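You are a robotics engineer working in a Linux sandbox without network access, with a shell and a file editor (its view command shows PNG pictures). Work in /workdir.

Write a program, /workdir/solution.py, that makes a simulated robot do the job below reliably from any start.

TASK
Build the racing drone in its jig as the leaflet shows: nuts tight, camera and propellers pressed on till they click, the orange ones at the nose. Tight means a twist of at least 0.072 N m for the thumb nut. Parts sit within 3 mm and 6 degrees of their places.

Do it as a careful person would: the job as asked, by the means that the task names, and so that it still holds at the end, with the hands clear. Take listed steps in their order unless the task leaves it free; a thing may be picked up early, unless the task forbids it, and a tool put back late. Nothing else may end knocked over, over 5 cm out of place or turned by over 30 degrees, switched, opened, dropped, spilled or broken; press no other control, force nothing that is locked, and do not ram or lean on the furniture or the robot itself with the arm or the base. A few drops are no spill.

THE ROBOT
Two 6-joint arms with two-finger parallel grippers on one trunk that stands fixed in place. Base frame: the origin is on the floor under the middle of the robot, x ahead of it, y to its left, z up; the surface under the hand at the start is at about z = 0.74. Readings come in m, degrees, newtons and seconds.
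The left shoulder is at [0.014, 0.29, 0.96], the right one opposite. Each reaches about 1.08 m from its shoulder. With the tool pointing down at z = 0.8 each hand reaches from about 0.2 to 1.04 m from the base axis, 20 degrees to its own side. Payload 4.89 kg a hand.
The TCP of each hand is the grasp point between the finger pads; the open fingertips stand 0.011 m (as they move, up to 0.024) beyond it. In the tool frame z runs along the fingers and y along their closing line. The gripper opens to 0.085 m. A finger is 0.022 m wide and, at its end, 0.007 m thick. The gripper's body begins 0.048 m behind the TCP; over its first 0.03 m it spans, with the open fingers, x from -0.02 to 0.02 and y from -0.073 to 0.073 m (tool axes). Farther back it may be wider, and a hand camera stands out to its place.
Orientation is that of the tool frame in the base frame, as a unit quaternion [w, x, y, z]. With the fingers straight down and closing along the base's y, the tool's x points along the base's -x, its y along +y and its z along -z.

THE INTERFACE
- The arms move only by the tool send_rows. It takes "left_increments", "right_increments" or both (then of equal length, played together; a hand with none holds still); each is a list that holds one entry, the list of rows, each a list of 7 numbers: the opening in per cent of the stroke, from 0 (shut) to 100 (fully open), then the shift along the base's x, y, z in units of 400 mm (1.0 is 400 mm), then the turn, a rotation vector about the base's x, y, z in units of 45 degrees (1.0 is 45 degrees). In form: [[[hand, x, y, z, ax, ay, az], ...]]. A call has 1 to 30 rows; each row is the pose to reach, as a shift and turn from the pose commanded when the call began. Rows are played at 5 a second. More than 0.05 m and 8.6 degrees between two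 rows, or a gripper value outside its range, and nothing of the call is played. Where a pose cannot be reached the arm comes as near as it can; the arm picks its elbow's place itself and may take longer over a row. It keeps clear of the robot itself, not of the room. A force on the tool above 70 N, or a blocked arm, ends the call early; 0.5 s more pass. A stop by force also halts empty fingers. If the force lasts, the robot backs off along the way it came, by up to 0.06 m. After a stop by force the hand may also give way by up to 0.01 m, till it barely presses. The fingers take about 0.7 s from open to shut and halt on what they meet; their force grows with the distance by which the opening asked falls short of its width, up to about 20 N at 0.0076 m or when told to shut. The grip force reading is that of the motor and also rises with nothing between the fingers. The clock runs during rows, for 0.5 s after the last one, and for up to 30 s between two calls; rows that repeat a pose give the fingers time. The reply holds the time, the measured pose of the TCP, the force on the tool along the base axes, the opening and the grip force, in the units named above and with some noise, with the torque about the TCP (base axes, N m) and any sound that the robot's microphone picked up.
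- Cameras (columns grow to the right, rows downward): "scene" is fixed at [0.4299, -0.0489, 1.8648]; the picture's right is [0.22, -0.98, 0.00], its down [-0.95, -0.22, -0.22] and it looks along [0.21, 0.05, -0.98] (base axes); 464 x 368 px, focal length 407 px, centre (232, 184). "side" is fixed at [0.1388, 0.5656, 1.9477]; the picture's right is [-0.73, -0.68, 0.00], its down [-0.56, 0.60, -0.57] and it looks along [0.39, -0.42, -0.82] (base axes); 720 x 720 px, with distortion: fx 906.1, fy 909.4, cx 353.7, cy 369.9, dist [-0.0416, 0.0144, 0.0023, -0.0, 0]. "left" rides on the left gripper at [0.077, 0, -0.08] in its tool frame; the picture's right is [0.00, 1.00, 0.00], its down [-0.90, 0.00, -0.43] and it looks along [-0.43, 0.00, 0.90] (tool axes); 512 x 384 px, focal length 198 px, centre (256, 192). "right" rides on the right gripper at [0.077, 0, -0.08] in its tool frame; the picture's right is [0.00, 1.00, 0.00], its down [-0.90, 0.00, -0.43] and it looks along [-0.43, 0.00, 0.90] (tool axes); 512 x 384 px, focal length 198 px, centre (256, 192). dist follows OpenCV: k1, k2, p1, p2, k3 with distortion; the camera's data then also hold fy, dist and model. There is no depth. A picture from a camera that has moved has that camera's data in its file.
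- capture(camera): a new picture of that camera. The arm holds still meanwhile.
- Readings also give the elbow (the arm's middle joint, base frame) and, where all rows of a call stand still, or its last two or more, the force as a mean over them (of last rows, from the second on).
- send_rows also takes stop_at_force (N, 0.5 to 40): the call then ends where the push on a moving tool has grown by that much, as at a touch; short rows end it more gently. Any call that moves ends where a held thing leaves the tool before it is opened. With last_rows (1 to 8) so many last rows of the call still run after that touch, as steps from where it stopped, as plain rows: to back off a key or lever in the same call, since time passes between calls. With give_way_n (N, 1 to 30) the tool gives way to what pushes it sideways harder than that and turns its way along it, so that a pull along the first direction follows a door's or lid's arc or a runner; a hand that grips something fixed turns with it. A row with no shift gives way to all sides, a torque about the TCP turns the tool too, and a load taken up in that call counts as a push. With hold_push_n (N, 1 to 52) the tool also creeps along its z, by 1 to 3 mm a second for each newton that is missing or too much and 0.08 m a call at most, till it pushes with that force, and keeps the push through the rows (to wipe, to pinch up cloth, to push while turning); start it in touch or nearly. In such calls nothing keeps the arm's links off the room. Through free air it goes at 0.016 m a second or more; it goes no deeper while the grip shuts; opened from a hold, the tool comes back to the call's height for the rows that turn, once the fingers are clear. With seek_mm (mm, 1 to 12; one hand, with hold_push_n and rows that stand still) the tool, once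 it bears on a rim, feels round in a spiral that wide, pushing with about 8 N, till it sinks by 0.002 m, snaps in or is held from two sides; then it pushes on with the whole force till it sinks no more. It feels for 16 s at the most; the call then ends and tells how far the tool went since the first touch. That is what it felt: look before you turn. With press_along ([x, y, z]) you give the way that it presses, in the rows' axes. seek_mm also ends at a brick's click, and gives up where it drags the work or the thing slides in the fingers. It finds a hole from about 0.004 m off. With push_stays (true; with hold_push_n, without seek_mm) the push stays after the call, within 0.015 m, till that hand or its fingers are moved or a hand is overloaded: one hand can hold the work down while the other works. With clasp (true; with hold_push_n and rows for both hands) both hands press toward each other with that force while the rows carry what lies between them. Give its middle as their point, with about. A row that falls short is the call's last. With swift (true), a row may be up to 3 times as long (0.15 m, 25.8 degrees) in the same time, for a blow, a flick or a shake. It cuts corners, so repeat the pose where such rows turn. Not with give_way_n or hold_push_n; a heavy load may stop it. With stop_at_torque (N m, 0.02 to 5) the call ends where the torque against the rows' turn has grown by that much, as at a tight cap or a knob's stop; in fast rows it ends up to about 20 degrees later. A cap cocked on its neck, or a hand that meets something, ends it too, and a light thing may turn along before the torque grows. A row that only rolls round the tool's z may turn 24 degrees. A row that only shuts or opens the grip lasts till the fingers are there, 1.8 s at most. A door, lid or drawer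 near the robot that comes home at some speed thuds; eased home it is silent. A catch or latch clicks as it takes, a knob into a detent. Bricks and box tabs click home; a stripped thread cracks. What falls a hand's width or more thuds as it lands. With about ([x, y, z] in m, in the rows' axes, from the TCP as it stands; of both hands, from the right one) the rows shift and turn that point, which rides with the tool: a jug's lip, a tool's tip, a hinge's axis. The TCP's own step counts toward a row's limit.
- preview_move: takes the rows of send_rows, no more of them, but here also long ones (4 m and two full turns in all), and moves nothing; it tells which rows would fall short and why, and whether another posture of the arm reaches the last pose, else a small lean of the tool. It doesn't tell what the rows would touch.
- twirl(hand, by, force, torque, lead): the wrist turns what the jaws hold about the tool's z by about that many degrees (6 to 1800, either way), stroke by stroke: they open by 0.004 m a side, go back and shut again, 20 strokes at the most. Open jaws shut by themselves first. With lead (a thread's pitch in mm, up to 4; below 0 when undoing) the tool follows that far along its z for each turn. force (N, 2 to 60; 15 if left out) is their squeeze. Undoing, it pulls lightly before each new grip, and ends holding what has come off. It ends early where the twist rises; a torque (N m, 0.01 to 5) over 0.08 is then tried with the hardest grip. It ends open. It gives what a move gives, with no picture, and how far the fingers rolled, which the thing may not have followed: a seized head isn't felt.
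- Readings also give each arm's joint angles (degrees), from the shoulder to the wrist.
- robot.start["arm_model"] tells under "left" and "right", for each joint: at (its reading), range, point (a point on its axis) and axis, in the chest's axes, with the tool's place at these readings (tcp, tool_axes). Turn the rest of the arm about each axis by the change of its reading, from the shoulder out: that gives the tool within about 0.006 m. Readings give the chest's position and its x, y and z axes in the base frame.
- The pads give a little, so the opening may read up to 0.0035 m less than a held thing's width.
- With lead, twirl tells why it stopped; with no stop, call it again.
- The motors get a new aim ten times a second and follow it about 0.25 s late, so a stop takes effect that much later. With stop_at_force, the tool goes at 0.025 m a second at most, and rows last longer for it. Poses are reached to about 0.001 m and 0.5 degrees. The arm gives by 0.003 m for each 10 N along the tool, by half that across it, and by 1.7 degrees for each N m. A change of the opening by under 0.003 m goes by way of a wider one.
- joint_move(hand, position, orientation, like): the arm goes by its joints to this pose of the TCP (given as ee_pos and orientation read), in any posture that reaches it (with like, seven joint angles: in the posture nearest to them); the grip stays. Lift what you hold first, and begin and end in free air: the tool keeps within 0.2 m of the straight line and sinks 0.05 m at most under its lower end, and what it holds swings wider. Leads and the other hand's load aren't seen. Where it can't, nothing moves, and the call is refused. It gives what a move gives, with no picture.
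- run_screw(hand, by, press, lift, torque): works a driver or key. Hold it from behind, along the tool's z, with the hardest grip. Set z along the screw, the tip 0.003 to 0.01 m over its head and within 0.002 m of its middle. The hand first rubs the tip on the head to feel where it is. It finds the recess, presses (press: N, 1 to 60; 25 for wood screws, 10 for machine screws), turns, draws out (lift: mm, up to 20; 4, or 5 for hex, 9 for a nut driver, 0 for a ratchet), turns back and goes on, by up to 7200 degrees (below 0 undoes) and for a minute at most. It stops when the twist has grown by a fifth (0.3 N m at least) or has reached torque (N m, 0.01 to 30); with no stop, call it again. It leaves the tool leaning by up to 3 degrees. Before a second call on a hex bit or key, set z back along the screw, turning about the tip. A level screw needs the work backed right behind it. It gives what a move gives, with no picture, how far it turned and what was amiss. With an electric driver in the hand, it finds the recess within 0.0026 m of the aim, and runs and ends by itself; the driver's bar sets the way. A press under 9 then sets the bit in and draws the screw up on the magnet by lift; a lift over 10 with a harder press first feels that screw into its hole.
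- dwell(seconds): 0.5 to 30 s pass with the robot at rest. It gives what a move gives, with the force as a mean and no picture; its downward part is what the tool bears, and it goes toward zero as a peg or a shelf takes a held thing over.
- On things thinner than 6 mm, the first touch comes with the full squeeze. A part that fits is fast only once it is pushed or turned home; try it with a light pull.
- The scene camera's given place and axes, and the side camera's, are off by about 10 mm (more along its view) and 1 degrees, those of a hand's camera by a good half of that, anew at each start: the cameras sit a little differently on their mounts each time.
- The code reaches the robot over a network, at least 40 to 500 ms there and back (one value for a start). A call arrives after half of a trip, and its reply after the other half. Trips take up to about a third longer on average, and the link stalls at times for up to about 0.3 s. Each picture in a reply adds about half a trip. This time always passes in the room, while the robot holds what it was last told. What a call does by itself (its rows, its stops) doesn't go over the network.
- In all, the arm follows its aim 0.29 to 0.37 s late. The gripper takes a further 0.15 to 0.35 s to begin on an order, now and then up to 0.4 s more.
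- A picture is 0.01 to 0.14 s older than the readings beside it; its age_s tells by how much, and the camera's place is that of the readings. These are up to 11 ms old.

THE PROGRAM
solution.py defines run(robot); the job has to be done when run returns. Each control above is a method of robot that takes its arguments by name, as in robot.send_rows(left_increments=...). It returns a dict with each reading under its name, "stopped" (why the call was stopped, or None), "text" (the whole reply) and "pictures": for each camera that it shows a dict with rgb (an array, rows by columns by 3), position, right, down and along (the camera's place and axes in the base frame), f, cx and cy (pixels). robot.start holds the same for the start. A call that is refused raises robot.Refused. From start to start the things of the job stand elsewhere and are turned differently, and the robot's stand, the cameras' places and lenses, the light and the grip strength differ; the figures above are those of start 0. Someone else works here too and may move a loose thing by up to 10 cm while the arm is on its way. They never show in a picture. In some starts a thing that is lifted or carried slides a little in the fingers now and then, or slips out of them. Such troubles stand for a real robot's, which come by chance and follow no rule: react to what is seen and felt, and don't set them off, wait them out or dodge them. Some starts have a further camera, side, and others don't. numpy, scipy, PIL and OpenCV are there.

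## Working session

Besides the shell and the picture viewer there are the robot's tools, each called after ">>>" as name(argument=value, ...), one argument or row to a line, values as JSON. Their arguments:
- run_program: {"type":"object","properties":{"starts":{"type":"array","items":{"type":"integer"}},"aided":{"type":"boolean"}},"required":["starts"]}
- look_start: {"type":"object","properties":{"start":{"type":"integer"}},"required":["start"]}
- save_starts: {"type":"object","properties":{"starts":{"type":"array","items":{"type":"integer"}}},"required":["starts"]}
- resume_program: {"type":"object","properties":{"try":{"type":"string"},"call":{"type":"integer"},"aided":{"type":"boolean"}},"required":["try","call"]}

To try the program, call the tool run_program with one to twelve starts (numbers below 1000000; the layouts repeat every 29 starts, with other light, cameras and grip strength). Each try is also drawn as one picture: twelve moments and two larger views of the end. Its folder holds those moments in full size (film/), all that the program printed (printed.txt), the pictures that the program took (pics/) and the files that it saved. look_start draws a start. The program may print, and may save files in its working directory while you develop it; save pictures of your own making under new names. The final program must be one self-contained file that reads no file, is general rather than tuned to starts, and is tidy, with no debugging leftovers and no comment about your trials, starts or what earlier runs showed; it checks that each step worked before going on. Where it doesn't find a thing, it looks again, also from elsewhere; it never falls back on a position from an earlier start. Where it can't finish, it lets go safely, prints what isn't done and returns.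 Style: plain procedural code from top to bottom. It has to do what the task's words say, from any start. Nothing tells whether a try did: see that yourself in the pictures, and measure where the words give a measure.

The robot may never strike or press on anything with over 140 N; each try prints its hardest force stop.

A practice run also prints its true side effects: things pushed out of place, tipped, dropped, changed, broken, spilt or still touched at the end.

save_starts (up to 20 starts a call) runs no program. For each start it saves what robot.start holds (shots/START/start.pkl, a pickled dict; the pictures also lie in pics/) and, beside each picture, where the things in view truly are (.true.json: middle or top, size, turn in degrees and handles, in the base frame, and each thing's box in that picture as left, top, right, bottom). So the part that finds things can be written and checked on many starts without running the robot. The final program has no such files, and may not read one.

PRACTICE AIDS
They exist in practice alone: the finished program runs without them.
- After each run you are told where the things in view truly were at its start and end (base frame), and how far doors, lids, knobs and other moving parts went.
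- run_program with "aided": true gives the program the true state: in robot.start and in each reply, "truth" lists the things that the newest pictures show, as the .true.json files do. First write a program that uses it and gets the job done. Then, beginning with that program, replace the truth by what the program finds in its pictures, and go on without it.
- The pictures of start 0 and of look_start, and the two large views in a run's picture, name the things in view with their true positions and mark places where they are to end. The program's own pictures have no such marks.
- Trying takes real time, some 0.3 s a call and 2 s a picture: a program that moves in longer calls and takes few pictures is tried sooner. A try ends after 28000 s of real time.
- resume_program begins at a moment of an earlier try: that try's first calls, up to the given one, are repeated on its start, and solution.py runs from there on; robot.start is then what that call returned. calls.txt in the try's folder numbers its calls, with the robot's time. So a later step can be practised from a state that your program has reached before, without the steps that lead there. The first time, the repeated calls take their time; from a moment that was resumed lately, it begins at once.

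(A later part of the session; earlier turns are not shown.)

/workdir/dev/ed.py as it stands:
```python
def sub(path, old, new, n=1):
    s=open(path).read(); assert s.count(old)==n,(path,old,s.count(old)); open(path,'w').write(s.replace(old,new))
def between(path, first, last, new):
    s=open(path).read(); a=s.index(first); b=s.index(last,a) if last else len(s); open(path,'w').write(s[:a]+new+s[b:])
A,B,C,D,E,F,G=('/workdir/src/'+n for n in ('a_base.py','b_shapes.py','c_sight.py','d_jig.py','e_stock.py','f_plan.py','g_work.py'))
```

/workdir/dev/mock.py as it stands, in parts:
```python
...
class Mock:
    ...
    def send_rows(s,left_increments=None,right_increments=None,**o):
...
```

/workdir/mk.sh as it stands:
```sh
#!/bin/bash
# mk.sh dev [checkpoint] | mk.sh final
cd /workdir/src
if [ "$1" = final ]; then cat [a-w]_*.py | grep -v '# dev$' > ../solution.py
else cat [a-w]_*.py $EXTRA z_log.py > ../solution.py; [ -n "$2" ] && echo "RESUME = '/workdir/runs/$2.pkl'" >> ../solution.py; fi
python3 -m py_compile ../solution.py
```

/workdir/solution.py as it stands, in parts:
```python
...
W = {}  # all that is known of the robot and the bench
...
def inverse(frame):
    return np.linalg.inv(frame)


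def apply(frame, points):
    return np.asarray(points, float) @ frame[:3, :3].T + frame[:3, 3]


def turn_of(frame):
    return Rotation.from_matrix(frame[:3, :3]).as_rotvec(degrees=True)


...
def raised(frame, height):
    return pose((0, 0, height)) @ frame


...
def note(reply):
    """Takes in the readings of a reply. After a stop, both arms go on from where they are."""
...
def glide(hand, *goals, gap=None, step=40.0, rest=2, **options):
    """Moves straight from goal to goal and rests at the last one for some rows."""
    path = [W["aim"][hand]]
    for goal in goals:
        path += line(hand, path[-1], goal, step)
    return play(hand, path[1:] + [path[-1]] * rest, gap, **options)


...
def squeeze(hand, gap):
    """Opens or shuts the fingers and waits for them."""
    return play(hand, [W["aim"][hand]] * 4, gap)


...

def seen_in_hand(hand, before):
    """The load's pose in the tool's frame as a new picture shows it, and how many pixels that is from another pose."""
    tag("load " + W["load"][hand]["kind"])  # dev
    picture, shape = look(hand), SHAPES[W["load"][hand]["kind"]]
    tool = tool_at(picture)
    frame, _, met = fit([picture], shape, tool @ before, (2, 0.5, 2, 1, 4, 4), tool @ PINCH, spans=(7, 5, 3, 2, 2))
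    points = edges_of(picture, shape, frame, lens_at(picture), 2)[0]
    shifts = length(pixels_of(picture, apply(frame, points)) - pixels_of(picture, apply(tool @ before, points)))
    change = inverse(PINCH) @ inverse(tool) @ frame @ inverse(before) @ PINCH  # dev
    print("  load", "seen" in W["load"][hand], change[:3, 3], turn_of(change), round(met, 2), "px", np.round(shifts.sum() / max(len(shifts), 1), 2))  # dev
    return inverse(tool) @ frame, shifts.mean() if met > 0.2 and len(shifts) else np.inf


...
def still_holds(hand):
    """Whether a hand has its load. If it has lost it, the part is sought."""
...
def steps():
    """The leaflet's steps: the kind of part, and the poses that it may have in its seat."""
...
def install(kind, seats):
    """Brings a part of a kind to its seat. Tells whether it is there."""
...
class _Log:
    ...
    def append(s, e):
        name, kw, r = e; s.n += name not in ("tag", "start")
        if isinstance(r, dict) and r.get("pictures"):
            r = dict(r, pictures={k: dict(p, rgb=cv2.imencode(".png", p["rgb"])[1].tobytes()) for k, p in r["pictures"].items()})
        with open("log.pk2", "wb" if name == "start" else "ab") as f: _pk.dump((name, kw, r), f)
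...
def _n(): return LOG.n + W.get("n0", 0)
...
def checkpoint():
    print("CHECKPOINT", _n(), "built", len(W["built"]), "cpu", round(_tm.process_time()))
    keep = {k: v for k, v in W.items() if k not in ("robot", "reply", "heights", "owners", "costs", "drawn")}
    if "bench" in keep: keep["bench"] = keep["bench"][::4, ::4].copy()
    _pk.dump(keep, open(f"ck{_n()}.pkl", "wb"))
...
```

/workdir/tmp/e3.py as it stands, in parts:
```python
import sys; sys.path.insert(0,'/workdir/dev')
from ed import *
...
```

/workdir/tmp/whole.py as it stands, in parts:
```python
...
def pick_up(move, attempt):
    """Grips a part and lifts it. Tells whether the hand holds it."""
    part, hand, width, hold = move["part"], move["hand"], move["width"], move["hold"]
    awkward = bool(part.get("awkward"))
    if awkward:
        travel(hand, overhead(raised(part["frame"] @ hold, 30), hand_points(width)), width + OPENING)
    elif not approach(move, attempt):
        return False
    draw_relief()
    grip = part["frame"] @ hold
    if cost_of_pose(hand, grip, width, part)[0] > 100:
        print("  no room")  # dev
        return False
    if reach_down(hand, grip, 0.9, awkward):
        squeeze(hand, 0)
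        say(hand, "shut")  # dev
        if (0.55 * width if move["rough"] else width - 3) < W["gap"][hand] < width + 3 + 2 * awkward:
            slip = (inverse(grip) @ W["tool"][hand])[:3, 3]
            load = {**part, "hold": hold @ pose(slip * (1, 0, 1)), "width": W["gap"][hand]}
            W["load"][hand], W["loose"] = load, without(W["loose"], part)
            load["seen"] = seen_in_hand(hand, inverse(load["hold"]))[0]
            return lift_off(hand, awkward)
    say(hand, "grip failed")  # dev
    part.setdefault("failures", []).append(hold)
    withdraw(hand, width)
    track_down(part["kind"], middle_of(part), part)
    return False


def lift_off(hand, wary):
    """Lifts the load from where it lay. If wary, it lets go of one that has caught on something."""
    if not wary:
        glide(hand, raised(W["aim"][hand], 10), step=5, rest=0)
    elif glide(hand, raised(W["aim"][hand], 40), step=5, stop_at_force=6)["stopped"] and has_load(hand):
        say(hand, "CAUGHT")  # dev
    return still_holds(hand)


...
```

```bash
cd /workdir; cat > tmp/e4.py <<'EOF'
import sys; sys.path.insert(0,'/workdir/dev')
from ed import *
between(G,'def lift_off','def seen_in_hand','')
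sub(G,'''            return lift_off(hand, awkward)
''','''            glide(hand, raised(W["aim"][hand], 50 if awkward else 10), step=5, rest=0)
            return still_holds(hand)
''')
EOF
python3 tmp/e4.py
cat > src/x13.py <<'EOF'


import random as _rnd, os as _o
DROP = []
_play, _settle, _put_on = play, settle, put_on
ARMED = [None]
def play(hand, path, gap=None, **options):
    if ARMED[0] != "t" or not W["load"][hand] or options:
        return _play(hand, path, gap, **options)
    over = [n for n, goal in enumerate(path[:-1]) if np.abs(apply(inverse(W["jig"]), goal[:3, 3])[:2]).max() < 120 and n > 1]
    if not over:
        return _play(hand, path, gap, **options)
    k, ARMED[0] = _rnd.choice(over[:max(2, len(over) - 2)]), None
    if k > 15:
        _play(hand, path[:k - 10], gap); path, k = path[k - 10:], 10
    part, start = path[:k + 3], W["aim"][hand]
    wide = (W["load"][hand]["width"] + 6) / 0.85
    rows = [[W["grip"][hand] if n < k - 1 else wide, *((goal[:3, 3] - start[:3, 3]) / 400).tolist(), *(turn_of(goal @ inverse(start)) / 45).tolist()] for n, goal in enumerate(part)]
    reply = note(W["robot"].send_rows(**{hand + "_increments": [rows]}))
    W["aim"][hand] = W["tool"][hand]; W["grip"][hand] = wide
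    print("FORCED travel", W["load"][hand]["kind"], part[k][:3, 3] - W["jig"][:3, 3], _n())
    return reply


def settle(hand, goal, tolerance):
    if ARMED[0] and W["load"][hand]:
        ARMED[0] = None
        squeeze(hand, W["load"][hand]["width"] + 6)
        print("FORCED hover", W["load"][hand]["kind"], _n())
        return False
    return _settle(hand, goal, tolerance)


def put_on(hand, seat, wary):
    ARMED[0] = DROP.pop(0) if DROP else None
    return _put_on(hand, seat, wary)


def build():
    for slot in range(99):
        try: _o.mkdir(f"/workdir/tmp/slots/{slot}"); break
        except FileExistsError: pass
    _rnd.seed(slot)
    plan = PLANS[slot % len(PLANS)]
    print("PLAN", plan)
    for word in plan.split():
        number = int(word.rstrip("th")); DROP[:] = word[len(str(number)):]
        kind, seats = steps()[number]
        checkpoint()
        ok = install(kind, seats)
        print("RESULT", word, kind, ok, _n())
        if not ok:
            W["faults"].append(word + " failed")
            if number < 4 or 7 <= number <= 11: return
    W["faults"].append(plan)
PLANS = ["0t 1h 2t 3h", "0 1 2t 3t 4t 5t", "0 1 2 3 4h 5h 6h 7h", "0 1 2 3 4t 5t 6t", "0 1 2 3 7t 8h 9t", "0 1 2 3 4 5 7t 8t 9h",
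         "0 1 2 3 7 8 9 10 11t 12t", "0 1 2 3 7 8 9 10 11h 12h 13t", "0 1 2 3 16t 17h 18t", "0 1 2 3 7 8 9 10 11tt"]
EOF
rm -rf tmp/slots; mkdir tmp/slots; EXTRA=x13.py ./mk.sh dev; python3 -m pyflakes solution.py 2>/dev/null | head; sed -n 1,200p dev/mock.py | head -70
```

```text
"""dev: a crude kinematic stand-in for the robot, to run the logic offline"""
import sys,os,pickle,time,types
import numpy as np, cv2
src=open('/workdir/solution.py').read(); G={'__name__':'s'}; exec(compile(src,'/workdir/solution.py','exec'),G)
globals().update({k:v for k,v in G.items() if not k.startswith('__')})
RGB={WHITE:(215,213,205),GREY:(130,130,135),DARK:(25,25,28),RED:(190,25,25),ORANGE:(235,120,30),GOLD:(190,150,35),GREEN:(20,90,45),TEAL:(20,170,170),BLUE:(20,80,190),PURPLE:(90,30,150)}
class Refused(Exception): pass
class Mock:
    Refused=Refused
    def __init__(s,layout,hook=None):
        K=pickle.load(open(f'/workdir/tmp/W{layout}.pkl','rb')); s.K=K; s.hook=hook
        s.parts=[dict(kind=p['kind'],frame=p['frame'].copy()) for p in K['loose']]; s.jig=K['jig']
        st=pickle.load(open(f'/workdir/shots/{layout}/start.pkl','rb'))
        s.tool={h:hand_pose(1000*np.array(st[h+'_ee_pos'])) for h in HANDS}; s.gap={h:85. for h in HANDS}; s.held={h:None for h in HANDS}; s.t=0; s.turns=0; s.n=0
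        s.start=s.reply(); s.start.update({k:st[k] for k in ('arm_model','chest position')}); s.start['pictures']={h:s.shot(h) for h in HANDS}
    def reply(s,stopped=None,**kw):
        r=dict(stopped=stopped,text=stopped or '',clock=round(s.t,1),pictures={},**kw)
        for h in HANDS:
            x,y,z,w=Rotation.from_matrix(s.tool[h][:3,:3]).as_quat()
            r.update({h+'_ee_pos':list(s.tool[h][:3,3]/1000),h+'_orientation':[w,x,y,z],h+'_finger_gap':s.gap[h]/1000,h+'_wrist_force':[0,0,0],h+'_torque':[0,0,0],h+'_finger_force':0})
        return r
    def shot(s,h):
        lens=s.tool[h]@LENS; S=2; im=np.empty((384*S,512*S,3),np.uint8); im[:]=TABLE_RGB; inv=inverse(lens); items=[]
        for sh,f in [(SHAPES['jig'],s.jig),(hand_shape(s.gap[h]),s.tool[h])]+[(SHAPES[p['kind']],p['frame']) for p in s.parts]:
            for so in sh['solids'][(3 if f is s.tool[h] else 0):]:
                c=apply(f,so['corners']); q=apply(inv,c)
                if q[:,2].min()>3 or f is s.tool[h]: items.append((c[:,2].max()-(30 if f is s.tool[h] else 0),q,so['colour']))
        for _,q,col in sorted(items,key=lambda i:i[0]):
            px=((q[:,:2]/np.maximum(q[:,2:],5)*198+(256,192))*S-0.5).clip(-4000,4000)
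            cv2.fillConvexPoly(im,cv2.convexHull(np.rint(px*16).astype(np.int32)),RGB[col],cv2.LINE_8,4)
        im=cv2.GaussianBlur(cv2.resize(im,(512,384),interpolation=cv2.INTER_AREA),(0,0),0.6)
        return dict(rgb=im,position=lens[:3,3]/1000,right=lens[:3,0],down=lens[:3,1],along=lens[:3,2],f=198.,cx=256,cy=192)
    def capture(s,camera): s.t+=.3; return dict(stopped=None,text='',pictures={camera:s.shot(camera)})
    def floor(s,p):
        l=inverse(s.jig)@p['frame']; r=length(l[:2,3])
        z={'arm':(3,24.7),'speed controller':(3,30.3),'flight controller':(3,39.5),'camera':(60,24.8),'standoff':(52,30.2),'top plate':(3,60.5),'nut':(52,67),'orange propeller':(128,49.8),'teal propeller':(128,49.8)}[p['kind']]
        if r<z[0] and p['frame'][2,2]>.9 and l[2,3]>z[1]-6: return p['frame'][2,3]-740-z[1]
        return apply(p['frame'],SHAPES[p['kind']]['corners'])[:,2].min()-740
    def grip(s,h,want):
        if s.held[h]:
            if want>s.gap[h]: s.held[h]=None; s.gap[h]=want
            return
        if want<s.gap[h]:
            for p in s.parts:
                q=apply(inverse(s.tool[h])@p['frame'],SKINS[p['kind']]); q=q[(abs(q[:,0])<11)&(q[:,2]<reach_of_tips(s.gap[h]-9))&(q[:,2]>-14)&(abs(q[:,1])<s.gap[h]/2+1)]
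                if len(q) and np.ptp(q[:,1])>want:
                    p['frame']=pose(-s.tool[h][:3,1]*(q[:,1].max()+q[:,1].min())/2)@p['frame']
                    s.held[h]=(p,inverse(s.tool[h])@p['frame']); s.gap[h]=np.ptp(q[:,1]); return
        s.gap[h]=want
    def send_rows(s,left_increments=None,right_increments=None,**o):
        h='left' if left_increments else 'right'; rows=(left_increments or right_increments)[0]; st=s.tool[h]; s.t+=.8; s.n+=1
        assert 1<=len(rows)<=30,len(rows)
        for r in rows:
            assert 0<=r[0]<=100 and all(isinstance(v,(int,float)) for v in r),r
            g=pose(np.array(r[1:4])*400)@turned(st,st[:3,3],np.array(r[4:])*45); d,a=apart(g,s.tool[h])
            assert d<=50 and (a<=8.6 or (a<=24 and d<.08)),(d,a)
            if not posture(h,g)['spare']>0: print('MOCK out of reach',g[:3,3])
            s.tool[h]=g; s.t+=.2
            if s.held[h]:
                p,rel=s.held[h]; old=p['frame']; p['frame']=g@rel
                if 'stop_at_torque' in o:
                    p['frame']=raised(old,-a/660); s.held[h]=(p,inverse(g)@p['frame'])
                    if p['frame'][2,3]<803.7: return s.reply('the torque grew')
                elif s.floor(p)<-.01 and 'stop_at_force' in o:
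                    s.tool[h]=raised(g,-s.floor(p)); p['frame']=s.tool[h]@rel
                    return s.reply('force',**({'heard':'snap'} if clicks(p['kind']) else {}))
                if s.hook and s.hook(s,h,p): s.held[h]=None; s.gap[h]=0; return s.reply('the held thing left the tool')
            s.grip(h,r[0]*.85)
        return s.reply()
    def twirl(s,hand,**o): s.t+=13; s.held[hand]=None; s.gap[hand]=22; return s.reply('the twist at the wrist rose to the torque asked for')
```

```bash
cd /workdir; tail -n +71 dev/mock.py; mkdir -p tmp/m1 && cd tmp/m1 && mkdir -p ../slots/0 ../slots/1 && (timeout 100 python3 /workdir/dev/mock.py 0 2>&1 | tail -5); grep -vE "examine|load |shut|settled|touch|CHECKP" out.txt | cut -c1-220 | tail -30
```

```text
if __name__=='__main__':
    os.makedirs('/workdir/tmp/m',exist_ok=True); os.chdir('/workdir/tmp/m')
    for l in sys.argv[1:]:
        m=Mock(int(l)); G['LOG'].clear(); G['run'](m); print(l,'sim time',round(m.t),m.n)
grep: out.txt: No such file or directory
```

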